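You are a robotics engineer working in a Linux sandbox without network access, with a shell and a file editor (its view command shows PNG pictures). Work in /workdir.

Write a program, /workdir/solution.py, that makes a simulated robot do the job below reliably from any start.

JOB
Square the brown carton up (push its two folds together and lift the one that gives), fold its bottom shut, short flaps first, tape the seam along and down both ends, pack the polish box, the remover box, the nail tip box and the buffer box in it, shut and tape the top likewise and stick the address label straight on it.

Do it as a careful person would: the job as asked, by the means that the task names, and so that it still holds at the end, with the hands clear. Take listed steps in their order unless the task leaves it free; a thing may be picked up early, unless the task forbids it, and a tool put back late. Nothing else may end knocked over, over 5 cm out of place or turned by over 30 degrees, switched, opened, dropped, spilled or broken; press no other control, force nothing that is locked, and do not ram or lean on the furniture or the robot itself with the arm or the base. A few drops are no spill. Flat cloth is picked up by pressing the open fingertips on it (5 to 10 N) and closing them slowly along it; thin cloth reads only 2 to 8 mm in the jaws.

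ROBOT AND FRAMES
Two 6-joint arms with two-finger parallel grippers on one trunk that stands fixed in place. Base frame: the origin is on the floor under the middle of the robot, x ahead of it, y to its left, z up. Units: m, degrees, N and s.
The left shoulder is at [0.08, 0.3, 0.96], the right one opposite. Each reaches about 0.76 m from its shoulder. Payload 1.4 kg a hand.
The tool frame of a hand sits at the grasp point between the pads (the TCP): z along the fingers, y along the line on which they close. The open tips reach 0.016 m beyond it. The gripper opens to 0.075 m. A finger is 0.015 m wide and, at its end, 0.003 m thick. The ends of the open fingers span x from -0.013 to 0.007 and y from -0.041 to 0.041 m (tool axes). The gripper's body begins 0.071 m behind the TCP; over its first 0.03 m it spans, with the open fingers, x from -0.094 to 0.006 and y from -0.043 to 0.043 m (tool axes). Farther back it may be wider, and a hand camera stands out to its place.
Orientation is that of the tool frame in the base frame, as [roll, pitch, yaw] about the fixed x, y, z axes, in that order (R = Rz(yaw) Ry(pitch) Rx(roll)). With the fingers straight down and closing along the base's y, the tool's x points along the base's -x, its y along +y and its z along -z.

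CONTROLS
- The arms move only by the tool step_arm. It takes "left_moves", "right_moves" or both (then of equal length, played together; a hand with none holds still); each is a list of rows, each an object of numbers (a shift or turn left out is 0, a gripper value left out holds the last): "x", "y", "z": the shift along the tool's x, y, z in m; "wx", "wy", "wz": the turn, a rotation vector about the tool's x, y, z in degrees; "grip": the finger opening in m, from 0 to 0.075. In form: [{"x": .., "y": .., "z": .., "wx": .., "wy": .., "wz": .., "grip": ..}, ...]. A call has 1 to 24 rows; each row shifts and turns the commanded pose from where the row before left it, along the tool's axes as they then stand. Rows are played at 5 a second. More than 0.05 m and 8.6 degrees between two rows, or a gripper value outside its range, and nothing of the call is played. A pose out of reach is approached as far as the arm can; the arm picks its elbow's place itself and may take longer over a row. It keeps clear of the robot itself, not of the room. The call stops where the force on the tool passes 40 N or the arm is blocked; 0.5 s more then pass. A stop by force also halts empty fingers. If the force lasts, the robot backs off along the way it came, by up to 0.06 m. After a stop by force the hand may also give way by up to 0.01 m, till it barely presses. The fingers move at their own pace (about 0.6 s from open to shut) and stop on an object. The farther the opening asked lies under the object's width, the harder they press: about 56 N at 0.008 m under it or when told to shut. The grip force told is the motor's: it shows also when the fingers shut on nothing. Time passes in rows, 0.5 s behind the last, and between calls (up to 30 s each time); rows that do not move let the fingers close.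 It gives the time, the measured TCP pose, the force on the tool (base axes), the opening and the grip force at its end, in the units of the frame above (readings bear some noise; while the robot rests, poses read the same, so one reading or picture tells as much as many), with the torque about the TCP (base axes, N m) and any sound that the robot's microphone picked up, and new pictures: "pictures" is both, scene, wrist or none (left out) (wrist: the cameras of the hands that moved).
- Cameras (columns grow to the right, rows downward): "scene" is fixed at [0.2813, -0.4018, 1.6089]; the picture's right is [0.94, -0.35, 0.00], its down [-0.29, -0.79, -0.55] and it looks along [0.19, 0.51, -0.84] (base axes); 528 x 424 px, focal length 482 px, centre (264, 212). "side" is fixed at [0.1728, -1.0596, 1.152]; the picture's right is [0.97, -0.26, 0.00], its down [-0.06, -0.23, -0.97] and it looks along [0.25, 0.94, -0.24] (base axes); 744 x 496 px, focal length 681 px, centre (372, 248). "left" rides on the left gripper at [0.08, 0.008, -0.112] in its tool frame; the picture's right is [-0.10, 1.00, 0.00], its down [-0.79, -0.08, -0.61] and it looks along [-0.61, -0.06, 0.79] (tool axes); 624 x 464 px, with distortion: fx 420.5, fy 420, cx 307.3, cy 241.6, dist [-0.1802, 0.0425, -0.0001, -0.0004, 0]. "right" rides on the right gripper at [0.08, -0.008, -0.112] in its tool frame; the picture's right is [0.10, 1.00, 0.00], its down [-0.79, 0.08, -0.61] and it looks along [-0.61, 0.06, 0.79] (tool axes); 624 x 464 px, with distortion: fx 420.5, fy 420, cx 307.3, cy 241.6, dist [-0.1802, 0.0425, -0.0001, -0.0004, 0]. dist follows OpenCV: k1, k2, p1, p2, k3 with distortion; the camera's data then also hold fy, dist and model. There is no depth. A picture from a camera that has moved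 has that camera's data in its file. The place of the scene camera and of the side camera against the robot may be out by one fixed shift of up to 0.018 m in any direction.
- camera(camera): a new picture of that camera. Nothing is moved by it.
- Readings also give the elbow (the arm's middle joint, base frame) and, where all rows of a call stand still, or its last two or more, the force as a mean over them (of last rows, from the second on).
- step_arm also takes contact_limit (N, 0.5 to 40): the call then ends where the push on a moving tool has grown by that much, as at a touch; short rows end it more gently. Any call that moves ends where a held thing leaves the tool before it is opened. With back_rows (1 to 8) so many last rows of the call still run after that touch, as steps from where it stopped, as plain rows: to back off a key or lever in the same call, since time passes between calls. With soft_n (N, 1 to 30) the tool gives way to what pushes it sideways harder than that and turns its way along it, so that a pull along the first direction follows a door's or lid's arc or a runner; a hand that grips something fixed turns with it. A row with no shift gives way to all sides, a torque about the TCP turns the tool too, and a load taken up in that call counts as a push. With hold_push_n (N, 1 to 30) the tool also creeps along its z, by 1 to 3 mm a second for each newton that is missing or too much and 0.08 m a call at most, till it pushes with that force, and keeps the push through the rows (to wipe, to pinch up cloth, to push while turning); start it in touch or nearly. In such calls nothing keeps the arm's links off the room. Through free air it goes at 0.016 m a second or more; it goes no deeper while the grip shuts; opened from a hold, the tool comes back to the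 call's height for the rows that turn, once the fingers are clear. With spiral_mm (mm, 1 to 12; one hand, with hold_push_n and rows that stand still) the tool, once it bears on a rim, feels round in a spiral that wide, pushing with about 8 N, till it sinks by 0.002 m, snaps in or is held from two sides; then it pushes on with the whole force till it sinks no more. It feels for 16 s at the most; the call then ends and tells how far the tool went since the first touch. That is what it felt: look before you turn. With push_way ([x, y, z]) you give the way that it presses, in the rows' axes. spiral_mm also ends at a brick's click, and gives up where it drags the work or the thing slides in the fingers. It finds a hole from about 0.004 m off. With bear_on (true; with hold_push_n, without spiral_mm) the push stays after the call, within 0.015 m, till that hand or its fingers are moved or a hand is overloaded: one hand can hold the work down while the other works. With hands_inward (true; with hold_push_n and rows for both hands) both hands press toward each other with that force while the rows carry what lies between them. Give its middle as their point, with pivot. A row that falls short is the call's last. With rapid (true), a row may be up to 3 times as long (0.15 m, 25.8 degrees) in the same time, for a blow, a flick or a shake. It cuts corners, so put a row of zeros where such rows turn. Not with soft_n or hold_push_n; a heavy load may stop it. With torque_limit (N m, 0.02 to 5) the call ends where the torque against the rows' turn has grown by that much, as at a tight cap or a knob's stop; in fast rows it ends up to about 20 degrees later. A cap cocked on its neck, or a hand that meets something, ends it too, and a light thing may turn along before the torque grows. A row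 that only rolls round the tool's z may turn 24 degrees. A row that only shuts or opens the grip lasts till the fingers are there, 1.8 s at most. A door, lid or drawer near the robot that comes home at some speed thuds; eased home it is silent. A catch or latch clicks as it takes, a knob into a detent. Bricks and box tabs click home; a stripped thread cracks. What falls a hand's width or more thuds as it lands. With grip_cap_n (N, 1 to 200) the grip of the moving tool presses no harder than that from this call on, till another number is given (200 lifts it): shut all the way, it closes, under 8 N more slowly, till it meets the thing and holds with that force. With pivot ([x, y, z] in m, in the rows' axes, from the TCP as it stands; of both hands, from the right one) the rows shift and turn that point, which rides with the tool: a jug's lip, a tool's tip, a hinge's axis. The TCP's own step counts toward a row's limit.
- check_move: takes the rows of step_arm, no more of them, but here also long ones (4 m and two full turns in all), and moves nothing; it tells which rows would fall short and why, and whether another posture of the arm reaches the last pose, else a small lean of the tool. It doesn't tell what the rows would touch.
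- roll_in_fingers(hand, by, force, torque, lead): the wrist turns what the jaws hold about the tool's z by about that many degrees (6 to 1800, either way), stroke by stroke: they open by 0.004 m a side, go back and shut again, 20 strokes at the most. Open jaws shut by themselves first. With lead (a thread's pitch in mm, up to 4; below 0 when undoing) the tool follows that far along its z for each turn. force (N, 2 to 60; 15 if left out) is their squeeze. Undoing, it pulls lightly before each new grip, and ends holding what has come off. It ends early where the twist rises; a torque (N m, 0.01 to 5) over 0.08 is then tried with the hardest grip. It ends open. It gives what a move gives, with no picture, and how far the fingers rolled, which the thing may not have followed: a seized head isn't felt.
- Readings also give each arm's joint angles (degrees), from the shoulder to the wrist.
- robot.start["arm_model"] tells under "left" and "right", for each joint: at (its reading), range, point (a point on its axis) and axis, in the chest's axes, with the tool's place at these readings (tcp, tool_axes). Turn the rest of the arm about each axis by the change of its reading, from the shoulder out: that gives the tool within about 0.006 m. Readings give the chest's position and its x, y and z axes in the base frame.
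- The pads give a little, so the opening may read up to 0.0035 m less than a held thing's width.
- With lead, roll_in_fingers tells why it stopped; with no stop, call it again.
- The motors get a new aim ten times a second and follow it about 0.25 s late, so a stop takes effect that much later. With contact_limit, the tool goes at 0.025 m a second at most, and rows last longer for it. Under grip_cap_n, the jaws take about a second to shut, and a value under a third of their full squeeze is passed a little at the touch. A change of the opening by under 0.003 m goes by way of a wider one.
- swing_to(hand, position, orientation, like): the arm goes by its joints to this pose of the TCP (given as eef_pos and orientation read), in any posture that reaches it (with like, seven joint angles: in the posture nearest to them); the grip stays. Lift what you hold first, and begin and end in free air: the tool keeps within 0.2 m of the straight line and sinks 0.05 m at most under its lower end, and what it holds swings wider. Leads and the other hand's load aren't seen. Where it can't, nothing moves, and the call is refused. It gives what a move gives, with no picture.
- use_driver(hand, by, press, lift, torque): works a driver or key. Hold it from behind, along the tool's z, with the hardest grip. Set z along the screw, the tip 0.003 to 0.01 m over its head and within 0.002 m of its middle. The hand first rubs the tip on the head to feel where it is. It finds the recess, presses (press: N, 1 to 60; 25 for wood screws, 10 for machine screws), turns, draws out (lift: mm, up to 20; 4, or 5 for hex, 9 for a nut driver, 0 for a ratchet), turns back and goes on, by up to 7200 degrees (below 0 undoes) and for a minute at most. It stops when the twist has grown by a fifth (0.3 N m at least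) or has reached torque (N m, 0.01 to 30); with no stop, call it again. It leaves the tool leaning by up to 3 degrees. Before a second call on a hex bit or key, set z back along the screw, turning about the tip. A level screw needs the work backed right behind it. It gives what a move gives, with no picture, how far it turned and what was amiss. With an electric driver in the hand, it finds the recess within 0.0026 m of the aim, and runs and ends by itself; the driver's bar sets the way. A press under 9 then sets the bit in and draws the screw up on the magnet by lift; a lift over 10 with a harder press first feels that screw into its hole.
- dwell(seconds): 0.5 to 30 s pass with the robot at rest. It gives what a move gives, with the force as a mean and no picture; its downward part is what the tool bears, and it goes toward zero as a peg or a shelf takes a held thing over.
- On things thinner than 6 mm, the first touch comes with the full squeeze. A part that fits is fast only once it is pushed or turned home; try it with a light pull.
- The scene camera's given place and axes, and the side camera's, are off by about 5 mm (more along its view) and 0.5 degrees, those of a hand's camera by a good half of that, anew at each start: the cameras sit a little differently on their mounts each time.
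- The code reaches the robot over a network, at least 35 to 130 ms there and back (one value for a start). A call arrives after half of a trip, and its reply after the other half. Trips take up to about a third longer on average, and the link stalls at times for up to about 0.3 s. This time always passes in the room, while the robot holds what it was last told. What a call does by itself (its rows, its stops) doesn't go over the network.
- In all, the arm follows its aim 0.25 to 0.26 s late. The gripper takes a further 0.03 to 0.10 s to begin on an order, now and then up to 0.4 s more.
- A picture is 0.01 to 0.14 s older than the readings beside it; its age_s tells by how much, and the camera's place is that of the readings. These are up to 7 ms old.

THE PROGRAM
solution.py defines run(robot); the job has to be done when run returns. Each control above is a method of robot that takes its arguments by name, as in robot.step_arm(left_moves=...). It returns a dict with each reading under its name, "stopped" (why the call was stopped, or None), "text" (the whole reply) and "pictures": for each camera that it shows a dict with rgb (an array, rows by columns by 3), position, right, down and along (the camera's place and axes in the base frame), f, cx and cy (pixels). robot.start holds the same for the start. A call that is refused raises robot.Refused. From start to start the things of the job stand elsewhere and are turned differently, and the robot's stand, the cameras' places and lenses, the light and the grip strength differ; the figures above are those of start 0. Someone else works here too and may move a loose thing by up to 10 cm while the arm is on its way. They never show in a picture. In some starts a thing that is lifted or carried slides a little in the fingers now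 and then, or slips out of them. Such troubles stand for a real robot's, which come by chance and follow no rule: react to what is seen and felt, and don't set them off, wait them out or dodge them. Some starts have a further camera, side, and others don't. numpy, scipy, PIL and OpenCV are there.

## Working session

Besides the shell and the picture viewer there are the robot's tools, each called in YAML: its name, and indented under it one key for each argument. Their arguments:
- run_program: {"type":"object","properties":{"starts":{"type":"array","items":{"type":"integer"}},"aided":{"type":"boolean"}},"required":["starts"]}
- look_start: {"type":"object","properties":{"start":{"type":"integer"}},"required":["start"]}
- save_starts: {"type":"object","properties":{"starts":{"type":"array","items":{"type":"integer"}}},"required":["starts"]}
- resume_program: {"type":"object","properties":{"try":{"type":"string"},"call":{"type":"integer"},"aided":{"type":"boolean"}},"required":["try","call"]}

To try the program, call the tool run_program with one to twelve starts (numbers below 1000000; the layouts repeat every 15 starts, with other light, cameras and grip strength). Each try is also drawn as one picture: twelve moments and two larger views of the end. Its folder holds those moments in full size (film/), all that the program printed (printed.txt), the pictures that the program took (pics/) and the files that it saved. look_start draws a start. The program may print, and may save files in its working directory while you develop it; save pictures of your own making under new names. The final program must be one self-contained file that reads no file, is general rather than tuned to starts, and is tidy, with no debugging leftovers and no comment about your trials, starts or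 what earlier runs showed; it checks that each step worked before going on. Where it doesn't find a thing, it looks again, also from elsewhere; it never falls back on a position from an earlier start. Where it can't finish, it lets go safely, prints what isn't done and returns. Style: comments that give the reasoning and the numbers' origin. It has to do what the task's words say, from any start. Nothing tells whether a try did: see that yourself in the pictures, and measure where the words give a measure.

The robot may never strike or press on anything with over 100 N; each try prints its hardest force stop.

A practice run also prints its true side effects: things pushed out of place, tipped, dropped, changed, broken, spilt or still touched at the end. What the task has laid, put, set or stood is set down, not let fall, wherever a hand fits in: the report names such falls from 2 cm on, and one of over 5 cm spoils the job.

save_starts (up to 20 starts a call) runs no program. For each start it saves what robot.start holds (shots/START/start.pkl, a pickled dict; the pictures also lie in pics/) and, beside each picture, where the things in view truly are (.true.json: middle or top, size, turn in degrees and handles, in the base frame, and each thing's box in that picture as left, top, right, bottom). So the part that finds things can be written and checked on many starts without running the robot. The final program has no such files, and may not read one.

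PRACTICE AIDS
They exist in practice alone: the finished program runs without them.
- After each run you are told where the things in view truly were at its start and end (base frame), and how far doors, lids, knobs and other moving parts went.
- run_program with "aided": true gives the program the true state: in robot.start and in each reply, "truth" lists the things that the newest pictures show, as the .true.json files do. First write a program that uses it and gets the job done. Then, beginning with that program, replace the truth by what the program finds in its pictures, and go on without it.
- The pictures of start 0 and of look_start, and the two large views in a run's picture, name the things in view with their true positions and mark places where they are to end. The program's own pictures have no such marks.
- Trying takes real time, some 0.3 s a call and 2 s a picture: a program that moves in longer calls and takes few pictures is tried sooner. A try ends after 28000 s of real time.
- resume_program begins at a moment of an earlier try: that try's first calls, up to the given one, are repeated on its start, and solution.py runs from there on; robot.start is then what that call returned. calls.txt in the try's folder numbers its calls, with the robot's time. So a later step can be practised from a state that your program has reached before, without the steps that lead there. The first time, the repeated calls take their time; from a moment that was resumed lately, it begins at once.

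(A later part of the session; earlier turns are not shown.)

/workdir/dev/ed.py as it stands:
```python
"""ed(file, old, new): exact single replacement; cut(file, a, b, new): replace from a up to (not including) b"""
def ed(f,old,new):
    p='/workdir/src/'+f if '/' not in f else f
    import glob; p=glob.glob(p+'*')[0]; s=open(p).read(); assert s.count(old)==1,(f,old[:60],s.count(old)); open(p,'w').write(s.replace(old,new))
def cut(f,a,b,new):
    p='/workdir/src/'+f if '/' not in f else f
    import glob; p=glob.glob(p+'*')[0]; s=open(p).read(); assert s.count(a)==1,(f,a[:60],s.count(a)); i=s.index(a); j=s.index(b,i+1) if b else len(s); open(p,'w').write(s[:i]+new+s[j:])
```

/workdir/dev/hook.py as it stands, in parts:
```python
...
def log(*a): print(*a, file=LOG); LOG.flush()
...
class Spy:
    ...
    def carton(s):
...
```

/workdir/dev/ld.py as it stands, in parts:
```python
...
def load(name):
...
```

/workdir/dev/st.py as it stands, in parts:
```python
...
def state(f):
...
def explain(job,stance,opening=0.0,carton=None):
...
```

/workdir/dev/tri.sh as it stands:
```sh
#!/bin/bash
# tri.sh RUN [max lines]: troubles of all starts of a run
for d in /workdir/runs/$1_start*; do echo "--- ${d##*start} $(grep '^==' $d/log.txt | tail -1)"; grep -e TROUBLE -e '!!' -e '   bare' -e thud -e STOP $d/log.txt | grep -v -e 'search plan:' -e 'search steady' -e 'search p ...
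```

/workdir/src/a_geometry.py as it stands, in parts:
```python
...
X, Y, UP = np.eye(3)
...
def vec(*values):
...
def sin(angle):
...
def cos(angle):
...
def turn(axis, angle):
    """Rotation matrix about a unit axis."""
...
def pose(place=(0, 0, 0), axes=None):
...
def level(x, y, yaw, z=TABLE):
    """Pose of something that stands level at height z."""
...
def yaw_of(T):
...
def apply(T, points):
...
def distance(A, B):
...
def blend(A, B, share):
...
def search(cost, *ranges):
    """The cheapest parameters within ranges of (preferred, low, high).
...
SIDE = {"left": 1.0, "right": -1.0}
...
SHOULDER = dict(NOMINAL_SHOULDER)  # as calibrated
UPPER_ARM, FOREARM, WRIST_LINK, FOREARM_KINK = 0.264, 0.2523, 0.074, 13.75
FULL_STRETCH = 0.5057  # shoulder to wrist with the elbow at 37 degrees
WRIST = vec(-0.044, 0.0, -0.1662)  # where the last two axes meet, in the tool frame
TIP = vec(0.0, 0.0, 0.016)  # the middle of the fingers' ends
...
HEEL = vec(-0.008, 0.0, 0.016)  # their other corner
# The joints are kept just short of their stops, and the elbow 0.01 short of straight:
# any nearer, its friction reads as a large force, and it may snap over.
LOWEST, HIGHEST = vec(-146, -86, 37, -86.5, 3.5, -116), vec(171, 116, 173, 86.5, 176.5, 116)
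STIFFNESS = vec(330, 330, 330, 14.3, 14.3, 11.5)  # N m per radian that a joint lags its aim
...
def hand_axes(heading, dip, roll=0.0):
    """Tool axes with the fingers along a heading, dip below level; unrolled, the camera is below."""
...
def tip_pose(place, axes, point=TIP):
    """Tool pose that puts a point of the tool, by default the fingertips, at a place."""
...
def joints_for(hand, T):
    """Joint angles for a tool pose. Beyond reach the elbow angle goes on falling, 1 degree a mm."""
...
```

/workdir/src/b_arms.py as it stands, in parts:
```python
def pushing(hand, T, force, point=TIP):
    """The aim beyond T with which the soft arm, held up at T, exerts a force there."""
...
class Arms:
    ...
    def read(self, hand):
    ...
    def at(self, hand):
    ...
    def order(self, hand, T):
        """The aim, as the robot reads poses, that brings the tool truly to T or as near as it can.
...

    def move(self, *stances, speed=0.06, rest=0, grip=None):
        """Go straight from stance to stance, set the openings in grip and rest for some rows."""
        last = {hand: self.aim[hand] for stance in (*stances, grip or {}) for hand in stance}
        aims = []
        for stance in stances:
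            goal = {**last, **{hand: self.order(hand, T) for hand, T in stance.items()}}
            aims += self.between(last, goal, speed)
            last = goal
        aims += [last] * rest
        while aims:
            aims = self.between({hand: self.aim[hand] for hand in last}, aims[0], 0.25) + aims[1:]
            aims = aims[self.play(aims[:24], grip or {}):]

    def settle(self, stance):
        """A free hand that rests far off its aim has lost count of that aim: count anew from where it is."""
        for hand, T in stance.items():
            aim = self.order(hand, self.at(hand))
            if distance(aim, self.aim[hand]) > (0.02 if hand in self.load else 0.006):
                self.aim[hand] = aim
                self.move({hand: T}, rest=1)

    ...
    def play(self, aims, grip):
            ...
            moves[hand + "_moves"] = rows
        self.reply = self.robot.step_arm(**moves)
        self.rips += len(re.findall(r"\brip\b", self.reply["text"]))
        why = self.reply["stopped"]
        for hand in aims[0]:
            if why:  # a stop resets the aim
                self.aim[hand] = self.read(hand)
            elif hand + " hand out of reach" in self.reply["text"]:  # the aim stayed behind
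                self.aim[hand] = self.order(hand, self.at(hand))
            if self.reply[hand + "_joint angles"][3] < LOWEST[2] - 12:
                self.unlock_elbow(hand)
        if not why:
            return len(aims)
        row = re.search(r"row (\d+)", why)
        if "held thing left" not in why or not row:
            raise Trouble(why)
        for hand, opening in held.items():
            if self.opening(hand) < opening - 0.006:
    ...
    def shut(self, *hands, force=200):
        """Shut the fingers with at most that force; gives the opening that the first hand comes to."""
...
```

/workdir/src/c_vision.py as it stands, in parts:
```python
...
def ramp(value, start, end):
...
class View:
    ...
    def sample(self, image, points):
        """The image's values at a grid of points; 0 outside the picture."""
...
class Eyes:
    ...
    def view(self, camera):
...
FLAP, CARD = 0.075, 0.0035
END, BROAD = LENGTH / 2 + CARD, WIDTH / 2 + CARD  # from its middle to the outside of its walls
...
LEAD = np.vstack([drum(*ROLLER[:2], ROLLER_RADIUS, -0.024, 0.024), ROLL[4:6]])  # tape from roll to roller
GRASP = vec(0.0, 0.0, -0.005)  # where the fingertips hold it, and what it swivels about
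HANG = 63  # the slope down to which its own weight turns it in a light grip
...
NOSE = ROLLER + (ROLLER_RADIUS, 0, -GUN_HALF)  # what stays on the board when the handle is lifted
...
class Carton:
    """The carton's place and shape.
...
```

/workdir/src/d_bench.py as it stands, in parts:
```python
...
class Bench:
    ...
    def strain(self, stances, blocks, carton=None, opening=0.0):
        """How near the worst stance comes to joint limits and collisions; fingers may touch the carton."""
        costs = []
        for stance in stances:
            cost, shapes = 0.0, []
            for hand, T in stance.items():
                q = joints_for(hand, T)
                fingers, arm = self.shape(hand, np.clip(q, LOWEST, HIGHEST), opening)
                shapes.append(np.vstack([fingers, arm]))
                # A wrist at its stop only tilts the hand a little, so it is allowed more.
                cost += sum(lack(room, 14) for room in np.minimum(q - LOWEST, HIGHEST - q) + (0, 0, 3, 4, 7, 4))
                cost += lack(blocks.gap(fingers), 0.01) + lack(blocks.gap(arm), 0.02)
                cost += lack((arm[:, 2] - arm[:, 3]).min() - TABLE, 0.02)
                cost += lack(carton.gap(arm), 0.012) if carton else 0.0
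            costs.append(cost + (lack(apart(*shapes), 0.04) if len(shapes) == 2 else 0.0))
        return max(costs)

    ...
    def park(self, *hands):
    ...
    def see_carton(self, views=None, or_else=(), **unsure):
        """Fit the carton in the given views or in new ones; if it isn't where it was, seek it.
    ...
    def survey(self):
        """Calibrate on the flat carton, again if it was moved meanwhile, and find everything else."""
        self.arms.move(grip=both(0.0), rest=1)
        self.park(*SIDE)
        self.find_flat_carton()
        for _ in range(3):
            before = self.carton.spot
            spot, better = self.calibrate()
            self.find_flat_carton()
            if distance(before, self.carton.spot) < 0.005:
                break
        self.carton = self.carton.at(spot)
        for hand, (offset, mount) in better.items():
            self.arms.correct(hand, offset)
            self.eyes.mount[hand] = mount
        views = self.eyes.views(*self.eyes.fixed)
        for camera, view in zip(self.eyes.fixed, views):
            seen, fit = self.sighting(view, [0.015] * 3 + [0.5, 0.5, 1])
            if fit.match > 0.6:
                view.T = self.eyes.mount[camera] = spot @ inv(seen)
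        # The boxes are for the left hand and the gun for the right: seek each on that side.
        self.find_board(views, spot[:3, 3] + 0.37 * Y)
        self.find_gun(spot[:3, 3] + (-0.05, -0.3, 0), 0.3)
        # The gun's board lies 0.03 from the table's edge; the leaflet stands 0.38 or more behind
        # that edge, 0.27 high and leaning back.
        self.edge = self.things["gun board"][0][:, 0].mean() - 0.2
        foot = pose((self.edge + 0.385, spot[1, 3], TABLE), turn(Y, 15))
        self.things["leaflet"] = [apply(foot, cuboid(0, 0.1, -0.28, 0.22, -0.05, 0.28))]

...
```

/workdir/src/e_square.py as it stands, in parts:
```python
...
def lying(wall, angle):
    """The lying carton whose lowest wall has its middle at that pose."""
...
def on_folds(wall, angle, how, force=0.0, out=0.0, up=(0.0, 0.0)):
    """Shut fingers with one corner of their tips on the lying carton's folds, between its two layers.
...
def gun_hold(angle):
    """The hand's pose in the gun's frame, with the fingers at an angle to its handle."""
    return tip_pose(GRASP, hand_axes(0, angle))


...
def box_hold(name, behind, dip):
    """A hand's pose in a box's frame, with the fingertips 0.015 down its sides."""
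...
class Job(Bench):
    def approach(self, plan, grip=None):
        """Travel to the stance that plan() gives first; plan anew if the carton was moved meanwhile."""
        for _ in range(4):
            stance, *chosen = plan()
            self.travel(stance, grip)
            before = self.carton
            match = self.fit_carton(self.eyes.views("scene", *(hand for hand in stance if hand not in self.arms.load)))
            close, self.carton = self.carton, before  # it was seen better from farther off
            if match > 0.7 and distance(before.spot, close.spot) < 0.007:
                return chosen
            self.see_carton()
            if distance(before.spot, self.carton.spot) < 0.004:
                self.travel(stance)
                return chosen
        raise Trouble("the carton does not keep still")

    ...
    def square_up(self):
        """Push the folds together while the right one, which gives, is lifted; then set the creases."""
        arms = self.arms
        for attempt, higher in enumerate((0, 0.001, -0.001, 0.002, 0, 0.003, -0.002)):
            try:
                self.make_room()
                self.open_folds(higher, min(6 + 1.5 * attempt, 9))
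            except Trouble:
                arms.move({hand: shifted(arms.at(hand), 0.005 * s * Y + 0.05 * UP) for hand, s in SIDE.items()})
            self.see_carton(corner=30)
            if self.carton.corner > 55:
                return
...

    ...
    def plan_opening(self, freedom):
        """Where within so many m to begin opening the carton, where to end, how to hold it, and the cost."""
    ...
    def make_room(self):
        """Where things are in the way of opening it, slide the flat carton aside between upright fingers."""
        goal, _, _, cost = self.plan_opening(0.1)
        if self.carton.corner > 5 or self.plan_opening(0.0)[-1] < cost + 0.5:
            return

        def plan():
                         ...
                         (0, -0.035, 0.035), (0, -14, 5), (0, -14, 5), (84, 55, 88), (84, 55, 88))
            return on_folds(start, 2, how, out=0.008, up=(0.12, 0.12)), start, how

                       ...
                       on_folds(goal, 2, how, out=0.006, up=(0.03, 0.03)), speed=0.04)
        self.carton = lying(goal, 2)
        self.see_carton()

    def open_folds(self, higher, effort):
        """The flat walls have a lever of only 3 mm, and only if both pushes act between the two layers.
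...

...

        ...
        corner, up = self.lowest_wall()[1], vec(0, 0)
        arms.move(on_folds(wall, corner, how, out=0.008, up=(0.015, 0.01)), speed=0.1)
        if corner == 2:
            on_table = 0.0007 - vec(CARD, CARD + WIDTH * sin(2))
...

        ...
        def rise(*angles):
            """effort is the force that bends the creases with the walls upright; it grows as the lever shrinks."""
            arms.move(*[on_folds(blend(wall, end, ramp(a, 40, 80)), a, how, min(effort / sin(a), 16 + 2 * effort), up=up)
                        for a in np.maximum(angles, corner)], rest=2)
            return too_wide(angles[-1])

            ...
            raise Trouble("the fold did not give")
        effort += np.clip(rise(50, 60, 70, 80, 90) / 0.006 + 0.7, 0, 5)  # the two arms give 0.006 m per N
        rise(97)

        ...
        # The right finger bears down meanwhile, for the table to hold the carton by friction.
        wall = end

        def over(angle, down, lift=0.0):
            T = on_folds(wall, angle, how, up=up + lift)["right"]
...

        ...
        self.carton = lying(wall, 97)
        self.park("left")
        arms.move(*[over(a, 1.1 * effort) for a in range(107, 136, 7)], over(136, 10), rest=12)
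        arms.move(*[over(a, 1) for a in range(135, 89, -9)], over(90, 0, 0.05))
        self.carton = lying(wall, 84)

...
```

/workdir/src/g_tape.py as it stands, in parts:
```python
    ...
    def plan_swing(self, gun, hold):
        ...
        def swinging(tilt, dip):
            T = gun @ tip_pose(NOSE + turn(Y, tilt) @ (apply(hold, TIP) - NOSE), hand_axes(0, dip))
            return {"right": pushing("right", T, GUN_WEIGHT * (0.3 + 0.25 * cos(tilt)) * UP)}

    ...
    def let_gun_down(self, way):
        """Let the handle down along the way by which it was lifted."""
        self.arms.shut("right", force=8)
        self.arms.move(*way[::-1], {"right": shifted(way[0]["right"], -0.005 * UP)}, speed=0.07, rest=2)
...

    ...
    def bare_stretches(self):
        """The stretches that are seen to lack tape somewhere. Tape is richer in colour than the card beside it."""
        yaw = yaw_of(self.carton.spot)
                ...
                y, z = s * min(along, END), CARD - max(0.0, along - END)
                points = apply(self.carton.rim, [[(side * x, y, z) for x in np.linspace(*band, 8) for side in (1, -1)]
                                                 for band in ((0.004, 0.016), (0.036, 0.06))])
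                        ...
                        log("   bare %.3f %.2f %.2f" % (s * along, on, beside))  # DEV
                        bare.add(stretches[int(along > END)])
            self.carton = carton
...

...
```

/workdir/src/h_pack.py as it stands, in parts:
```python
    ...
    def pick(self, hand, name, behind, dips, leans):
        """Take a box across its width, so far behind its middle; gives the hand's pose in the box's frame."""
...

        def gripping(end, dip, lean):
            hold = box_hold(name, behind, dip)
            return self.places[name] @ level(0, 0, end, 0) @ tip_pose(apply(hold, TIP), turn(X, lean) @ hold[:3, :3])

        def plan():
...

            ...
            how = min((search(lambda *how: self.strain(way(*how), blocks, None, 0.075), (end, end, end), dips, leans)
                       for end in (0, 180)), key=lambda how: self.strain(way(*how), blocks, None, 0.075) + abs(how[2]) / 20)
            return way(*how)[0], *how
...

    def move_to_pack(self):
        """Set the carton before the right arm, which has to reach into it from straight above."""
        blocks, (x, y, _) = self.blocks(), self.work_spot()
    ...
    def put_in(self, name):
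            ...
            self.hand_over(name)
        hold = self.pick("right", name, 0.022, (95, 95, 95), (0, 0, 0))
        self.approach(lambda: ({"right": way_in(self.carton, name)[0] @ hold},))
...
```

```bash
cd /workdir; dev/tri.sh 072 6
```

```text
--- 0 == job.tape_seam( ) (call 445)
#192 t391 let_gun_down:1623 R[.376 -.367 .798] e[2 -3 30] F[-1 0 0] w19 G(6 4 23 a58) STOP 6 (right hand): the held thing left the
#193 t392 let_gun_down:1623 R[.371 -.366 .787] e[-2 -2 20] F[-2 0 6] w15 STOP 3 (right hand): the force on the tool passed its lim
TROUBLE let_gun_down:1623 3 (right hand): the force on the tool passed its limit at 40 N (the readings are from
TROUBLE pick:1852 the remover box is not between the fingers
 bare 0.000 0.22 0.49
 bare 0.007 0.26 0.47
--- 1 == square_up (call 44)
TROUBLE open_folds:1327 a finger slid over its fold
#96 t185 open_folds:1331 L[.388 .002 .744] e[-115 80 -6] F[-2 1 9] w0 R[.436 -.338 .847] e[-14 -56 -43] F[-1 0 0] w0 STOP 4 (left 
TROUBLE open_folds:1331 4 (left hand): the force on the tool passed its limit at 55 N (the readings are from 
TROUBLE open_folds:1327 a finger slid over its fold
TROUBLE open_folds:1327 a finger slid over its fold
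#135 t266 open_folds:1305 L[.406 .058 .771] e[6 -8 9] F[-1 0 0] w0 R[.372 -.312 .789] e[-1 2 12] F[0 1 -1] w0 STOP 6 (left hand): 
--- 12 == pack (call 246)
 search plan_tipping:1377 0.364 -0.0821 -8.12 -55.5 31.6 38 0.584 cost 1.76 !! 7.6s
 search plan_tipping:1377 0.349 -0.0819 1.48 -54.5 38 28.7 -0.554 cost 2.81 !! 13.7s
 search plan_tipping:1377 0.276 -0.0511 -2.69 -29.4 35.5 38 -0.0154 cost 1.52 !! 8.6s
#310 t708 follow:821 R[.346 .001 1.014] e[15 254 59] F[-2 -2 -1] w13 STOP 9 (right hand): the held thing left the tool
TROUBLE follow:821 9 (right hand): the held thing left the tool
TROUBLE seek:1046 nothing teal of the right size was found
--- 2 == stick_label (call 470)
#477 t1025 follow:821 L[.54 .238 1.049] e[4 -24 228] F[-1 -1 0] w30 STOP 6 (left hand): the arm was blocked (forearm on something 
TROUBLE follow:821 6 (left hand): the arm was blocked (forearm on something outside)
#478 t1027 follow:821 L[.553 .239 1.023] e[18 -22 202] F[-1 -1 -1] w30 STOP 5 (left hand): the arm was blocked
TROUBLE follow:821 5 (left hand): the arm was blocked
--- 3 == pack (call 235)
 search choose:793 19.5 cost 1.68 !! 0.3s
 search plan_swing:1584 81.2 cost 1.52 !! 0.3s
 search plan_tipping:1377 0.382 -0.0484 -4.1 -51.8 31.7 15.2 0.0866 cost 1.74 !! 12.8s
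#228 t488 tip_over:1394 L[.337 .073 .839] e[6 9 7] F[4 -2 7] w30 R[.309 -.149 .828] e[-7 -9 -5] F[0 0 0] w30 STOP 10 (left hand): 
TROUBLE tip_over:1394 10 (left hand): the force on the tool passed its limit at 41 N (the readings are from
TROUBLE pick:1852 the remover box is not between the fingers
--- 7 == square_up (call 48)
#50 t92 follow:821 L[.481 -.003 .865] e[-1 0 1] F[0 -1 0] w0 R[.628 -.355 .871] e[10 -2 7] F[-5 1 0] w0 STOP 7 (right hand): the a
TROUBLE follow:821 7 (right hand): the arm was blocked
#52 t94 travel:815 R[.601 -.35 .851] e[-14 2 -17] F[-3 0 -3] w0 STOP 2 (right hand): the force on the tool passed its limit at 40 
TROUBLE travel:815 2 (right hand): the force on the tool passed its limit at 40 N (the readings are from
TROUBLE open_folds:1327 a finger slid over its fold
TROUBLE open_folds:1327 a finger slid over its fold
--- 8 == stick_label (call 508)
#292 t614 follow:821 L[.412 .12 .815] e[60 119 1] F[1 0 0] w17 STOP 9 (left hand): the held thing left the tool
TROUBLE follow:821 9 (left hand): the held thing left the tool
 search look_at:884 37.3 82.5 -0.463 0.302 cost 6.49 !! 0.5s
 search look_at:884 36.6 82.4 -0.297 0.301 cost 6.59 !! 0.6s
 search choose:793 66.6 60.9 cost 14.91 !! 0.2s
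TROUBLE stick_label:2084 the label is not seen straight on the carton
--- 9 == clear_hands (call 554)
TROUBLE pinch:1417 a flap is not between the fingers
 search choose:793 3.4 cost 2.62 !! 0.5s
 search look_at:884 37.6 86.2 -0.0302 0.29 cost 2.77 !! 0.5s
 search look_at:884 36 86.1 0.214 0.29 cost 4.04 !! 0.5s
 search look_at:884 37 86.2 -0.0302 0.29 cost 3.82 !! 0.5s
 search choose:793 80.4 51.6 cost 10.20 !! 0.2s
```

```bash
cd /workdir && f(){ sed -E 's/<[a-z_]+:[0-9]+//; s/\| C.*(STOP|heard)/\1/; s/\| C.*//; s/; the commanded.*//; s/ +/ /g' | cut -c1-${1:-125}; }; for s in 0 3; do echo "-- $s"; grep -B7 -m1 'remover box is not between' runs/072_start$s/log.txt | grep -v search | f; done; echo; grep -h 'G(' runs/072_start0/log.txt | head -12 | sed -E 's/ R.*G/ G/' | f 50; for s in 2 3 8 9 12; do grep -h 'G(' runs/072_start$s/log.txt | grep -e take_gun -e let_gun | sed -E 's/.*G\(([^)]*)\).*/(\1)/' | head -8 | tr '\n' ' '; echo; done
```

```text
-- 0
#283 t576 follow:821 L[.487 .373 .849] e[-1 -2 0] F[-1 0 0] w75 
#284 t578 follow:821 L[.483 .414 .837] e[0 -1 -1] F[-1 -1 0] w75 
 fit71 seek:1041 teal m1.00 0.486 0.421 85.1 0.0s true ([0.486, 0.424, 0.765], -95.0)
#286 t580 pick:1849 L[.486 .418 .781] e[0 -4 12] F[-4 -1 22] w74 
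#287 t585 pick:1850 L[.485 .415 .77 ] e[0 -6 1] F[-1 0 1] w0 
#288 t586 pick:1851 L[.484 .417 .769] e[-1 -4 0] F[0 0 0] w75 
TROUBLE pick:1852 the remover box is not between the fingers
-- 3
#286 t602 follow:821 L[.477 .174 .838] e[0 -1 1] F[-1 0 1] w75 
 fit70 seek:1041 teal m0.87 0.480 0.171 84.3 0.0s true ([0.48, 0.161, 0.765], 85.0)
#288 t605 pick:1849 L[.475 .169 .831] e[0 1 15] F[-2 1 0] w75 left hand out of reach, approached as far as the arm can: row 1
#289 t606 pick:1849 L[.475 .169 .83 ] e[-1 7 31] F[0 0 0] w75 left hand out of reach, approached as far as the arm can: row 1
#290 t606 pick:1849 L[.473 .168 .83 ] e[-3 8 67] F[1 0 1] w75 left hand out of reach, approached as far as the arm can: row 1
#291 t611 pick:1850 L[.473 .168 .83 ] e[0 0 0] F[-1 0 -2] w0 
#292 t613 pick:1851 L[.474 .168 .83 ] e[1 0 0] F[0 0 0] w75 
TROUBLE pick:1852 the remover box is not between the fingers

#132 t276 take_gun:1606 G(-10 -1 -5 a64) 
#133 t281 take_gun:1609 G(-6 -1 16 a-28) 
#134 t284 take_gun:1609 G(-9 -2 20 a-59) 
#135 t285 take_gun:1610 G(-9 -2 20 a-59) 
#137 t287 take_gun:1615 G(-10 -1 22 a-59) 
#188 t380 put_gun_back:1655 G(-11 -1 21 a-59) 
#189 t382 put_gun_back:1657 G(-11 -1 20 a-60) 
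#190 t383 let_gun_down:1622 G(-11 -0 20 a-59) 
#191 t389 let_gun_down:1623 G(-5 4 14 a33) 
#192 t391 let_gun_down:1623 G(6 4 23 a58) STOP sto
#199 t402 put_gun_back:1666 G(-8 -0 -3 a64) 
#200 t405 put_gun_back:1668 G(-8 0 -4 a64) 
(-10 -1 -5 a64) (-5 0 14 a-29) (-8 0 19 a-58) (-8 -1 19 a-59) (-11 -1 20 a-59) (-10 0 19 a-61) (-8 1 4 a36) (-12 1 1 a73) 
(-4 -0 -7 a88) (6 1 9 a-27) (-0 1 14 a-62) (0 1 14 a-62) (-1 1 16 a-62) (-2 0 15 a-64) (2 0 1 a47) (-1 1 -3 a89) 
(-10 0 -6 a88) (-4 -0 14 a-23) (-8 -1 19 a-60) (-8 -2 19 a-60) (-10 -2 19 a-60) (-16 -1 20 a-63) (-13 0 7 a50) (-15 0 2 a92) 
(-8 -2 -4 a64) (-8 -0 17 a-29) (-12 1 21 a-60) (-12 1 21 a-60) (-15 -1 22 a-60) (-14 1 21 a-60) (-7 -2 9 a34) (-5 -1 -5 a64) 
(1 -1 -5 a74) (2 0 13 a-29) (-4 -0 16 a-62) (-4 -0 17 a-62) (-5 1 18 a-63) (-5 -1 16 a-62) (-5 -1 3 a43) (-9 0 1 a83) 
```

```bash
cd /workdir && cat > dev/f.sh <<'EOF'
sed -E 's/<[a-z_]+:[0-9]+//; s/\| C.*(STOP|heard)/\1/; s/\| C.*//; s/; the commanded.*//; s/ +/ /g; s/ [0-9.]+s( |$)/ /' | cut -c1-${1:-125}
EOF
chmod +x dev/f.sh; for s in 0 3; do echo "-- $s"; grep -B12 -m1 'remover box is not between' runs/072_start$s/log.txt | grep 'search plan' | dev/f.sh; done; grep -m1 'out of reach' runs/072_start3/log.txt | cut -c100-; sed -n '288p' runs/072_start3/calls.txt | cut -c1-300; grep -B6 -A12 -m1 'held thing left' runs/072_start12/log.txt | grep -v search | dev/f.sh 100;  grep -B4 -m1 'held thing left' runs/072_start8/log.txt | grep -v search | dev/f.sh 100
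```

```text
-- 0
 search plan:1843 0 70 0 cost 0.00 
 search plan:1843 180 89.1 -3.16 cost 0.00 
-- 3
 search plan:1843 0 70 0 cost 0.00 
 search plan:1843 180 74.1 -2.09 cost 0.00 
, approached as far as the arm can: row 10 (row 10: joint 6 at its end (1 is at the shoulder); short by .00
288 605.0 s step_arm
#305 t699 follow:821 R[.334 -.018 .836] e[0 2 3] F[1 0 1] w75 
 fit73 seek:1041 teal m0.96 0.356 -0.019 -10.3 true ([0.353, -0.02, 0.759], 170.0)
#307 t701 pick:1849 R[.334 -.011 .766] e[-1 3 3] F[0 0 1] w75 
#308 t704 pick:1850 R[.334 -.012 .766] e[-1 3 3] F[1 -1 2] w37 
#309 t706 pick:1857 R[.334 -.011 .813] e[0 3 0] F[-1 -2 -1] w37 
#310 t708 follow:821 R[.346 .001 1.014] e[15 254 59] F[-2 -2 -1] w13 STOP stopped in row 9 (right ha
TROUBLE follow:821 stopped in row 9 (right hand): the held thing left the tool
#311 t710 back_off:860 L[.359 .355 1.112] e[1 1 3] F[0 -1 0] w64 R[.347 .001 1.013] e[0 0 -1] F[0 -1
#312 t712 back_off:864 L[.331 .349 1.19 ] e[1 0 2] F[0 0 -2] w64 R[.34 -.009 1.097] e[-1 0 -1] F[2 1
#313 t714 follow:820 R[.34 -.144 1.017] e[0 0 0] F[3 1 1] w26 
#314 t716 follow:821 R[.272 -.258 .954] e[0 1 1] F[0 1 0] w75 
 fit74 fit_carton:908 card m0.96 0.352 -0.223 -0.3 -2.9 -0.4 2.3 2.0 true C[ 0.351 -0.223 0.791] y-0
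#319 t720 follow:820 L[.366 .198 1.094] e[-1 1 2] F[-1 0 -2] w64 
#320 t722 follow:821 L[.291 .055 .987] e[1 2 2] F[-1 0 -1] w75 
 fit75 seek:1041 teal m0.84 0.369 0.005 -13.8 true ([0.369, 0.005, 0.759], 168.0)
#322 t727 follow:821 L[.262 -.05 .99 ] e[0 2 0] F[-1 1 0] w75 R[.258 -.38 .974] e[0 0 0] F[0 0 1] w7
 fit76 fit_carton:908 card m0.95 0.351 -0.222 -0.6 -2.9 -1.8 2.7 1.3 true C[ 0.351 -0.223 0.791] y-0
#289 t606 pick:1849 L[.429 .215 .769] e[-1 -3 0] F[0 0 1] w75 
#290 t610 pick:1850 L[.428 .215 .768] e[-1 -4 -1] F[-1 0 0] w37 
#291 t611 pick:1857 L[.428 .216 .817] e[-1 -3 -2] F[-1 0 -1] w37 
#292 t614 follow:821 L[.412 .12 .815] e[60 119 1] F[1 0 0] w17 STOP stopped in row 9 (left hand): th
```

```bash
cd /workdir && grep -A22 '^   fit76' runs/072_start12/log.txt | grep -v 'fit_carton' | dev/f.sh 100 | tail -20 | head -12; python3 dev/mont.py v/a.png 2 .7 runs/072_start12/fit075.jpg runs/072_start12/fit077.jpg
```

```text
 search plan:1843 180 95 0 cost 2.18 !! 
#326 t734 follow:821 R[.367 -.094 .98 ] e[9 -108 100] F[-1 -8 -2] w75 
#327 t734 follow:821 R[.367 -.094 .98 ] e[13 -104 147] F[-2 -9 -2] w75 right hand out of reach, appr
#329 t739 follow:821 R[.34 -.138 .92 ] e[-6 20 -2] F[0 1 1] w75 
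#330 t740 travel:815 R[.344 -.157 .923] e[-1 1 1] F[-1 0 -1] w75 
#332 t747 follow:821 R[.304 -.222 1.108] e[0 0 1] F[0 1 -1] w75 
#333 t748 follow:821 R[.286 -.205 1.107] e[127 -56 108] F[2 -2 1] w74 right hand out of reach, appro
#335 t753 follow:821 R[.39 -.17 1.146] e[-27 -3 140] F[0 0 0] w75 
#336 t754 follow:821 R[.391 -.17 1.143] e[-21 -4 180] F[1 0 2] w75 right hand out of reach, approach
 search look_at:884 98.7 60 -1.36 0.474 cost 0.84 
#338 t756 follow:821 R[.391 -.17 1.142] e[-25 -84 159] F[0 0 0] w75 right hand out of reach, approac
#340 t758 follow:821 R[.391 -.17 1.142] e[113 88 170] F[0 0 1] w75 right hand out of reach, approach
```

View /workdir/v/a.png

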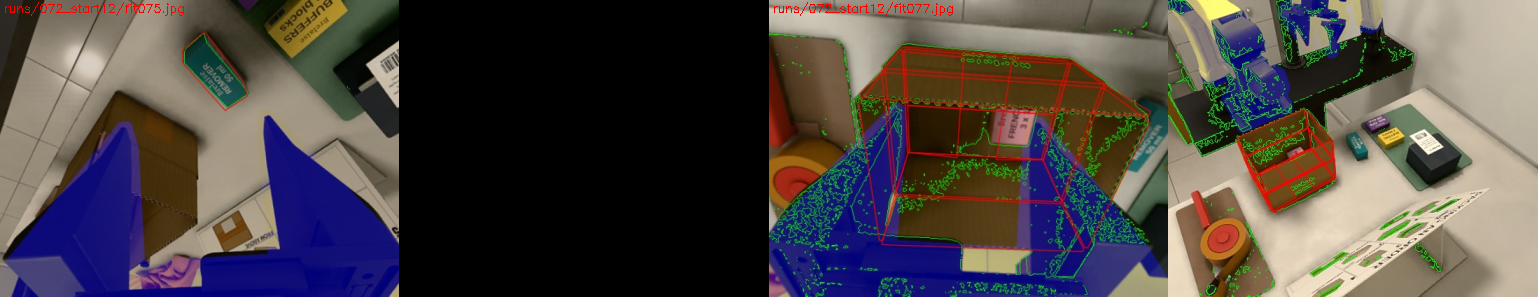

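```bash
cd /workdir && python3 - <<'EOF'
exec(open('dev/ed.py').read())
ed('h_','''        def gripping(end, dip, lean):
            hold = box_hold(name, behind, dip)
            return self.places[name] @ level(0, 0, end, 0) @ tip_pose(apply(hold, TIP), turn(X, lean) @ hold[:3, :3])
''','''        def gripping(heading, dip, lean):
            box, hold = self.places[name], box_hold(name, behind, dip)
            end = level(0, 0, 180 * (cos(heading - yaw_of(box)) < 0), 0)  # its two ends look alike
            return box @ end @ tip_pose(apply(hold, TIP), turn(X, lean) @ hold[:3, :3])
''')
ed('h_','for end in (0, 180)), key','for end in yaw_of(self.places[name]) + vec(0, 180)), key')
ed('h_','''        self.park("left")

    def move_to''','''
    def move_to''')
ed('h_','''        hold = self.pick("right"''','''        self.park("left")
        hold = self.pick("right"''')
ed('e_','''            self.see_carton()
            if distance(before.spot, self.carton.spot) < 0.004:''','''            self.see_carton()
            for hand in SIDE.keys() - stance.keys():
                self.park(hand)
            if distance(before.spot, self.carton.spot) < 0.004:''')
ed('c_','GRASP = vec(0.0, 0.0, -0.005)  # where the fingertips hold it, and what it swivels about','GRASP = vec(-0.006, 0.0, 0.008)  # where the pads hold it, and what it swivels about')
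ed('e_','return tip_pose(GRASP, hand_axes(0, angle))','return pose(GRASP, hand_axes(0, angle))')
ed('g_','T = gun @ tip_pose(NOSE + turn(Y, tilt) @ (apply(hold, TIP) - NOSE), hand_axes(0, dip))','T = gun @ pose(NOSE + turn(Y, tilt) @ (hold[:3, 3] - NOSE), hand_axes(0, dip))')
ed('g_','self.arms.shut("right", force=8)','self.arms.shut("right", force=13)')
EOF
g(){ sed -E 's/<[a-z_]+:[0-9]+//; s/ e\[[^]]*\]//g; s/(w[0-9]+) [a-z][BT].*(STOP)/\1 \2/;s/(w[0-9]+) [a-z][BT].*/\1/; s/; the commanded.*//; s/ +/ /g; s/ [0-9.]+s( |$)/ /; s/ w0//g' | cut -c1-150; }; sed -n '/== square_up/,/#96/p' runs/072_start1/log.txt | grep -e 'search' -e open_folds -e rise -e make_room | uniq | g | awk '!s[$0]++' | sed -n '1,5p;10,14p;19,30p'; echo; sed -n '/== square_up/,/#52/p' runs/072_start7/log.txt | grep search | g | awk '!s[$0]++'
```

```text
 search work_spot:1400 0.492 -0.134 cost 0.00 
 search opened_spot:1254 0.486 -0.183 -13.8 cost 0.90 
 search plan_opening:1267 -0.0804 -0.00634 9.9 -0.0136 13.9 14 61.7 81.6 cost 0.03 
 search plan_opening:1267 0 0 0 -0.03 11 13.9 58 74.1 cost 13.39 !! 
 search plan:1279 -0.035 -10.3 -0.785 77.3 81.3 cost 0.76 
#65 t123 open_folds:1305 L[.43 -. .766] F[-1 0 2] R[.469 -.377 .762] F[0 1 1] 
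#66 t124 open_folds:1308 L[.439 -.011 .753] F[-2 -2 9] R[.469 -.376 .741] F[-1 -1 8] 
#67 t127 open_folds:1324 L[.437 -.033 .763] F[1 0 0] R[.46 -.35 .752] F[-2 0 0] | C[.451 -.169 .746] y4 p0 r1 w2
TROUBLE open_folds:1327 a finger slid over its fold
 search plan_opening:1267 -0.0367 -0.0168 4.93 -0.009 13.8 14 60.4 83.9 cost 0.02 
 search plan_opening:1267 0 0 0 -0.0136 13.8 14 60.7 81.7 cost 0.07 
#91 t170 open_folds:1305 L[.386 -.001 .765] F[0 0 0] R[.446 -.379 .759] F[-2 0 1] | C[.426 -.188 .746] y9 p0 r1 w2
#92 t172 open_folds:1308 L[.388 -.001 .743] F[-4 3 10] R[.447 -.379 .74 ] F[-1 0 9] | C[.426 -.188 .746] y9 p0 r1 w2
#93 t175 open_folds:1324 L[.391 -.014 .752] F[-1 6 -1] R[.443 -.368 .749] F[-1 -5 0] | C[.427 -.189 .747] y8 p-0 r1 w2
#94 t179 open_folds:1326 L[.4 -.023 .759] F[-1 24 -1] R[.437 -.363 .762] F[2 -26 1] | C[.428 -.192 .756] y6 p-1 r2 w9
#95 t183 open_folds:1328 L[.392 -.012 .751] F[-1 7 -1] R[.437 -.336 .834] F[0 -7 3] | C[.424 -.174 .79 ] y8 p-0 r1 w38
#96 t185 open_folds:1331 L[.388 .002 .744] F[-2 1 9] R[.436 -.338 .847] F[-1 0 0] | C[.423 -.178 .752] y8 p-0 r0 w7 STOP stopped in row 4 (left hand):

 search work_spot:1400 0.465 -0.11 cost 0.00 
 search opened_spot:1254 0.485 -0.16 -8.81 cost 0.00 
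 search plan_opening:1267 -0.00434 0.0214 -4.59 -0.00386 14.1 14.1 77.2 80.6 cost 0.00 
 search plan_opening:1267 0 0 0 0.0193 14.2 12.4 72.8 67.1 cost 0.09 
```

```bash
cd /workdir && grep -e STOP runs/072_start7/log.txt | sed -E 's/.*R\[/R[/; s/\| C.*STOP//' | cut -c1-150; sed -n '/#52/,$p' runs/072_start7/log.txt | grep -e 'open_folds' -e 'fit_carton' | grep -v search | head -7 | sed -E 's/<[a-z_]+:[0-9]+//; s/ e\[[^]]*\]//g; s/ +/ /g' | cut -c1-140; python3 - <<'EOF'
exec(open('/workdir/dev/st.py').read())
job=state('runs/072_start7/state_survey.txt'); print({h:np.round(o,1) for h,o in job.arms.offset.items()},SHOULDER, job.carton.values[:3])
wall,end,how,c=job.plan_opening(0.)
for up in (0,.12):
    st=on_folds(wall,2,how,out=.008,up=(up,up)); T=job.arms.order('right',st['right']); print(np.round(joints_for('right',st['right'])),np.round(joints_for('right',T)),explain(job,st))
EOF
python3 dev/mont.py v/a.png 2 .7 $(ls runs/072_start7/film/* | sed -n '7p;12p')
```

```text
R[.628 -.355 .871] e[10 -2 7] F[-5 1 0] w0  stopped in row 7 (right hand): the arm was blocked; the commanded pose is now the measured 
R[.601 -.35 .851] e[-14 2 -17] F[-3 0 -3] w0 STOP stopped in row 2 (right hand): the force on the tool passed its limit at 40 N (the reading 
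R[.599 -.392 .842] e[15 -3 -22] F[6 -1 0] w0 STOP stopped in row 4 (right hand): the force on the tool passed its limit at 40 N (the reading 
R[.601 -.397 .873] e[15 -3 -10] F[4 0 0] w0 STOP stopped in row 5 (right hand): the force on the tool passed its limit at 40 N (the reading 
 fit39 fit_carton:908 card m0.98 0.534 -0.191 23.2 1.2 0.3s true C[ 0.532 -0.19 0.746] y23 p-0 r0 w2 bB0 fB0 lB0 rB-0 lT0
 fit40 fit_carton:908 card m0.80 0.538 -0.191 23.0 0.2s true C[ 0.532 -0.19 0.747] y23 p0 r1 w2 bB0 lB0 rB-0 lT0
#66 t115 open_folds:1305 L[.439 -.022 .76 ] F[-3 1 1] w0 R[.544 -.365 .756] F[3 -1 0] w0 | C[.531 -.19 .746] y23 p0 r0 w2 bB0 fB0 lB0 rB-0 
#67 t117 open_folds:1308 L[.439 -.023 .74 ] F[-2 3 6] w0 R[.543 -.362 .743] F[4 -1 12] w0 | C[.532 -.19 .747] y22 p-0 r2 w2 bB0 fB0 lB0 rB0 
#68 t120 open_folds:1324 L[.454 -.045 .75 ] F[0 3 -1] w0 R[.525 -.336 .757] F[-2 0 0] w0 | C[.541 -.202 .747] y21 p-1 r1 w2 bB0 fB0 lB0 rB0 
TROUBLE open_folds:1327 a finger slid over its fold
 fit41 fit_carton:908 card m0.99 0.545 -0.201 21.5 1.6 0.4s true C[ 0.543 -0.202 0.746] y21 p0 r0 w2 bB0 fB-0 lB0 rB0
{'left': array([ 0. , -0. ,  0.2,  2.1,  0.6, -2.8]), 'right': array([-0.2,  0.2,  0.5,  9.7, -2.2, -1.7])} {'left': array([0.069, 0.296, 0.959]), 'right': array([ 0.102, -0.304,  0.951])} [ 0.533 -0.189 22.905]
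[-11.  68.  47.  52.  67. -21.] [-11.  68.  47.  42.  70. -19.] 
[-11.  60.  22.  70.  67. -21.] [-11.  59.  37.  60.  70. -19.] r q2=22
```

View /workdir/v/a.png

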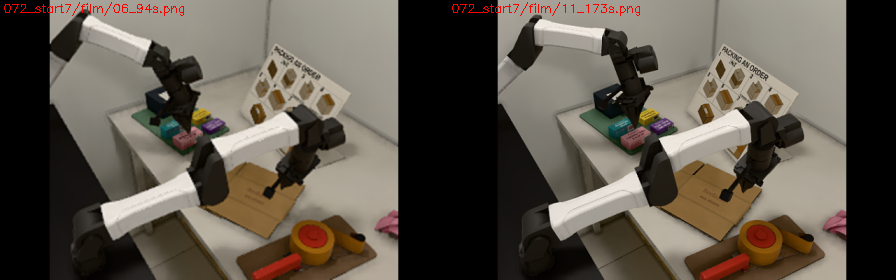

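```bash
cd /workdir && sed -n '/#52/,/#68/p' runs/072_start7/log.txt | grep '^#' | sed -E 's/<[a-z_]+:[0-9]+//; s/ L\[.*R\[/ R[/; s/\| C.*(right hand|STOP)/\1/; s/\| C.*//; s/ +/ /g' | cut -c1-190
```

```text
#52 t94 travel:815 R[.601 -.35 .851] e[-14 2 -17] F[-3 0 -3] w0 STOP stopped in row 2 (right hand): the force on the tool passed its limit at 40 N (the reading 
#53 t96 square_up:1235 R[.596 -.353 .899] e[9 -1 7] F[3 -1 -1] w0 
#54 t98 follow:820 R[.549 -.365 .921] e[0 2 6] F[3 -1 2] w0 
#55 t101 follow:821 R[.492 -.373 .936] e[2 2 6] F[3 0 1] w75 
#56 t102 travel:815 R[.488 -.375 .931] e[-1 -1 0] F[-2 0 -1] w75 
#60 t109 follow:820 R[.537 -.378 .902] e[1 -1 -2] F[-3 1 0] w75 
#61 t111 follow:821 R[.608 -.38 .869] e[29 -7 8] F[-6 1 -2] w0 
#62 t113 travel:815 R[.595 -.376 .857] e[18 -4 -5] F[-4 1 -4] w0 
#66 t115 open_folds:1305 R[.544 -.365 .756] e[-45 10 -10] F[3 -1 0] w0 
#67 t117 open_folds:1308 R[.543 -.362 .743] e[-45 12 0] F[4 -1 12] w0 
#68 t120 open_folds:1324 R[.525 -.336 .757] e[-44 9 -4] F[-2 0 0] w0 
```

```bash
cd /workdir && python3 - <<'EOF'
exec(open('dev/ed.py').read())
ed('a_','FULL_STRETCH = 0.5057  # shoulder to wrist with the elbow at 37 degrees','FULL_STRETCH = 0.4996  # shoulder to wrist with the elbow at 43 degrees')
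ed('a_','the elbow 0.01 short','the elbow 0.017 short'); ed('a_','vec(-146, -86, 37,','vec(-146, -86, 43,')
ed('d_','+ (0, 0, 3, 4, 7, 4)','+ (0, 0, 6, 4, 7, 4)')
ed('b_','LOWEST[2] - 12','LOWEST[2] - 18')
ed('b_','''            aim = self.order(hand, self.at(hand))
            if distance''','''            aim = self.resting_aim(hand)
            if distance''')
ed('b_','self.aim[hand] = self.order(hand, self.at(hand))','self.aim[hand] = self.resting_aim(hand)')
ed('b_','''    def move(self, *stances''','''    def resting_aim(self, hand):
        """The aim with which a free hand would rest where it now is."""
        _, weight, middle = self.load.get(hand, (None, 0.0, TIP))
        return pushing(hand, self.read(hand), weight * UP, middle)

    def move(self, *stances''')
ed('e_','''        arms.move(on_folds(wall, corner, how, out=0.008, up=(0.015, 0.01)), speed=0.1)
''','''        arms.move(on_folds(wall, corner, how, out=0.008, up=(0.015, 0.01)), speed=0.1, rest=1)
        arms.settle(on_folds(wall, corner, how, out=0.008, up=(0.015, 0.01)))
''')
ed('e_','''            arms.move(*[on_folds(blend(wall, end, ramp(a, 40, 80)), a, how, min(effort / sin(a), 16 + 2 * effort), up=up)
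''','''            arms.move(*[on_folds(wall, a, how, min(effort / sin(a), 16 + 2 * effort), up=up + (0.008 * ramp(a, 50, 70), 0))
''')
ed('e_','''        effort += np.clip(rise(50, 60, 70, 80, 90) / 0.006 + 0.7, 0, 5)''','''        rise(50, 60, 70)
        wall = end
        effort += np.clip(rise(70, 80, 90) / 0.006 + 0.7, 0, 5)''')
ed('e_','''        wall = end

        def over''','''        def over''')
ed('e_','''                self.make_room()
''','''                for _ in range(3):
                    if not self.make_room():
                        break
''')
ed('e_','''slide the flat carton aside between upright fingers."""''','''slide the flat carton aside between upright fingers.

        Tells whether it did.
        """''')
ed('e_','''< cost + 0.5:
            return
''','''< cost + 0.5:
            return False
''')
ed('e_','''        self.carton = lying(goal, 2)
        self.see_carton()
''','''        self.carton = lying(goal, 2)
        self.see_carton()
        return True
''')
EOF
sed -i 's/up=(0.12, 0.12)/up=(0.09, 0.09)/' src/e_square.py
sed -n '/== job.tape_seam/,$p' runs/072_start0/log.txt | awk '/bare/{printf "%s(%s/%s) ",$2,$3,$4; b=1; next} b&&/take_gun/{print ""; b=0}' | cut -c1-330; echo; sed -n '/== job.tape_seam/,/bare/p' runs/072_start0/log.txt | grep -e 'roller off' -e measure_hold.*tape -e ' roll:' | awk '/roller/{printf "%s ",$0; next} /roll:/{if($0~/rip/) printf "RIP"; next}{print substr($0,1,90)}' | sed -E 's/ +roller off \[[^]]*\] true//g; s/ +/ /g; s/\[ /[/g' | cut -c1-900
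```

```text
fit_carton:908<bare_stretches:1755(card/m0.89) 0.000(0.22/0.49) 0.007(0.26/0.47) 0.014(0.30/0.45) 0.020(0.35/0.44) 0.027(0.39/0.43) 0.034(0.42/0.42) 0.041(0.45/0.42) 0.047(0.48/0.41) 0.054(0.50/0.41) 0.061(0.53/0.41) 0.068(0.56/0.42) fit_carton:908<bare_stretches:1755(card/m1.00) 
fit_carton:908<bare_stretches:1755(card/m0.91) 0.000(0.19/0.41) 0.007(0.20/0.41) 0.014(0.22/0.41) 0.020(0.24/0.41) 0.027(0.27/0.41) 0.034(0.30/0.41) 0.041(0.34/0.41) 0.047(0.38/0.41) 0.054(0.43/0.41) 0.061(0.47/0.42) 0.068(0.52/0.42) 0.074(0.57/0.42) fit_carton:908<bare_stretches:1755(card/m0.98) 
fit_carton:908<bare_stretches:1755(card/m0.91) 0.000(0.19/0.41) 0.007(0.20/0.42) 0.014(0.21/0.42) 0.020(0.23/0.41) 0.027(0.25/0.41) 0.034(0.28/0.41) 0.041(0.32/0.41) 0.047(0.36/0.41) 0.054(0.41/0.42) 0.061(0.45/0.42) 0.068(0.50/0.42) 0.074(0.55/0.42) fit_carton:908<bare_stretches:1755(card/m0.97) 
fit_carton:908<bare_stretches:1755(card/m0.91) 0.000(0.19/0.42) 0.007(0.20/0.42) 0.014(0.22/0.42) 0.020(0.25/0.42) 0.027(0.27/0.42) 0.034(0.31/0.41) 0.041(0.35/0.41) 0.047(0.40/0.42) 0.054(0.45/0.42) 0.061(0.49/0.42) 0.068(0.54/0.42) fit_carton:908<bare_stretches:1755(card/m0.98) 

 fit94 measure_hold:1714<lay_tape:1789 tape m0.88 -0.008 -2.3 0.1s true (None, None)
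 fit95 measure_hold:1714<lay_tape:1789 tape m0.87 -0.000 0.3 0.0s true (None, None)
 [0 0 0] RIP [-4 -2 0] [-2 -1 0] [-6 8 0] RIP [-8 7 0] RIP [-4 8 0] RIP [-4 6 0] RIP [-3 6 -2] [4 3 3] [4 1 5] RIP [2 1 4] RIP [-1 1 -1] RIP [0 1 1] [0 1 2] RIP [0 -7 -1] [-2 -4 0] RIP [5 -3 0] RIP [4 -3 -1] RIP [1 -2 -1] RIP [3 -1 0] RIP [0 -3 0] RIP [0 -5 -1] [6 8 7] [5 1 1] [6 1 1] RIP [-12 1 -2] RIP [16 -81 20] RIP
```

```bash
cd /workdir && cat > dev/x14.py <<'EOF'
exec(open('/workdir/dev/ld.py').read())
import sys
ims=[]
for d in sys.argv[1:]:
    d='/workdir/runs/'+d; L=[l for l in open(d+'/log.txt') if re.search(r'fit_carton:\d+<bare_str',l)]
    for l in L[:4]:
        f=pickle.load(open(d+'/fit%03d.pkl'%int(re.search(r'fit(\d+)',l).group(1)),'rb')); v=load(d+'/'+f['views'][0]); v=v[0] if isinstance(v,tuple) else v
        c=Carton(*f['values']); s=1 if 'left' in f['views'][0] else -1
        g=apply(c.rim,[[(x,s*min(a,END),CARD-max(0,a-END)) for x in np.linspace(-.07,.07,56)] for a in np.linspace(0,END+.07,72)])
        ims.append(cv2.copyMakeBorder(np.uint8(np.clip(v.sample(v.rgb,g)[...,::-1]*1.5,0,255)),1,1,1,1,0))
while len(ims)%12: ims.append(0*ims[0])
cv2.imwrite('/workdir/v/a.png',cv2.resize(np.vstack([np.hstack(ims[i:i+12]) for i in range(0,len(ims),12)]),None,fx=1.5,fy=1.5))
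EOF
python3 dev/x14.py 072_start{0,2,8,9,3,12} 067_start{12,13,1,9}
```

```text
(no output)
```

View /workdir/v/a.png

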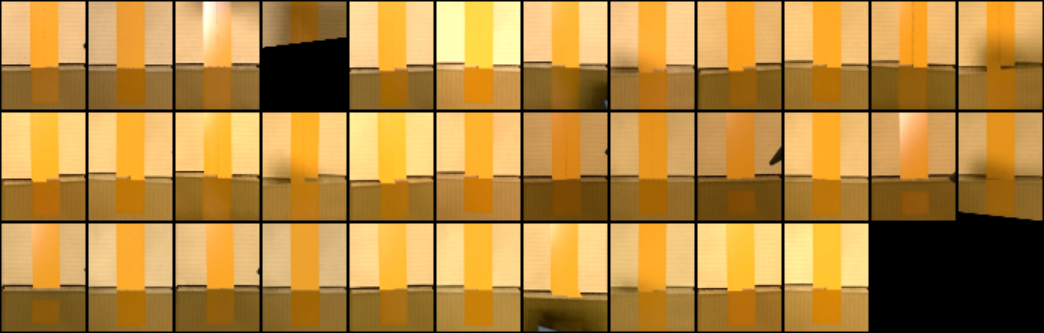

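```bash
cd /workdir && python3 - <<'EOF'
exec(open('dev/ed.py').read())
cut('g_','                points = apply(self.carton.rim, [[(side','                        bare.add(','''                points = apply(self.carton.rim, [[(x, y, z) for x in np.linspace(*band, 16)]
                                                 for band in ((-0.016, 0.016), (-0.06, -0.036), (0.036, 0.06))])
                if view.sample(view.clear, points).min() > 0.9:
                    rich, bright = (np.median(view.sample(image, points), axis=1) for image in (view.saturation, view.value))
                    contrast = rich[0] - rich[1:].mean() + max(0.0, bright[0] / bright[1:].max() - 1)
                    if contrast < (0.15 if along < END else 0.08):
                        log("   bare %.3f %s %s" % (s * along, rich, bright))  # DEV
''')
ed('g_','''Tape is richer in colour than the card beside it."""''','''Tape is richer in colour than card, or it shines."""''')
EOF
for s in 8 9; do sed -n '/== stick_label/,$p' runs/072_start$s/log.txt | grep -e 'white' -e 'stick_label:' -e 'take_label:' | grep -v -e follow -e travel -e search | sed -E 's/ e\[[^]]*\]//g' | dev/f.sh 105 | sed -n '4,19p' | awk -v s=$s 's==8||/white/'; done
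```

```text
#518 t1093 take_label:2003 L[.378 .302 .824] F[-1 0 0] w0 
#519 t1096 take_label:2004 L[.415 .29 .852] F[-3 0 0] w0 
#521 t1103 line_up:2038 L[.321 -.01 .866] F[-1 1 0] w0 
 fit100 label_off:2020 white m1.00 0.343 0.021 77.4 17.0 7.1 true ([0.34, 0.022, 0.858], -13.0)
#524 t1109 line_up:2038 L[.324 -.003 .867] F[0 0 1] w0 
 fit102 label_off:2020 white m1.00 0.347 0.028 75.3 16.4 6.1 true ([0.344, 0.028, 0.859], -16.0)
#529 t1116 stick_label:2071 L[.323 -.005 .857] F[0 1 2] w0 left hand out of reach, approached as far as t
#530 t1118 stick_label:2072 R[.367 .035 .849] F[0 1 3] w20 
#531 t1120 stick_label:2073 L[.323 -.006 .856] F[0 1 -1] w6 
#532 t1121 stick_label:2074 R[.366 .034 .848] F[2 1 5] w20 
#533 t1122 stick_label:2075 L[.321 -.006 .856] F[2 -1 0] w6 left hand out of reach, approached as far as 
#536 t1127 stick_label:2079 R[.368 .028 .867] F[9 -5 10] w20 right hand out of reach, approached as far a
#537 t1128 stick_label:2079 R[.365 .026 .875] F[9 -2 6] w20 right hand out of reach, approached as far as
#538 t1130 stick_label:2079 R[.361 .02 .88 ] F[11 -2 4] w20 right hand out of reach, approached as far as
#539 t1134 stick_label:2079 R[.344 .034 .842] F[17 -18 27] w20 
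#540 t1137 stick_label:2079 R[.344 .031 .839] F[8 -14 27] w20 
 fit103 label_off:2020 white m1.00 0.372 -0.091 77.6 7.7 11.5 true ([0.373, -0.089, 0.859], -13.0)
 fit105 label_off:2020 white m1.00 0.370 -0.078 76.6 7.4 9.7 true ([0.372, -0.078, 0.86], -15.0)
 fit107 label_off:2020 white m1.00 0.366 -0.085 77.2 7.9 10.3 true ([0.368, -0.084, 0.86], -14.0)
```

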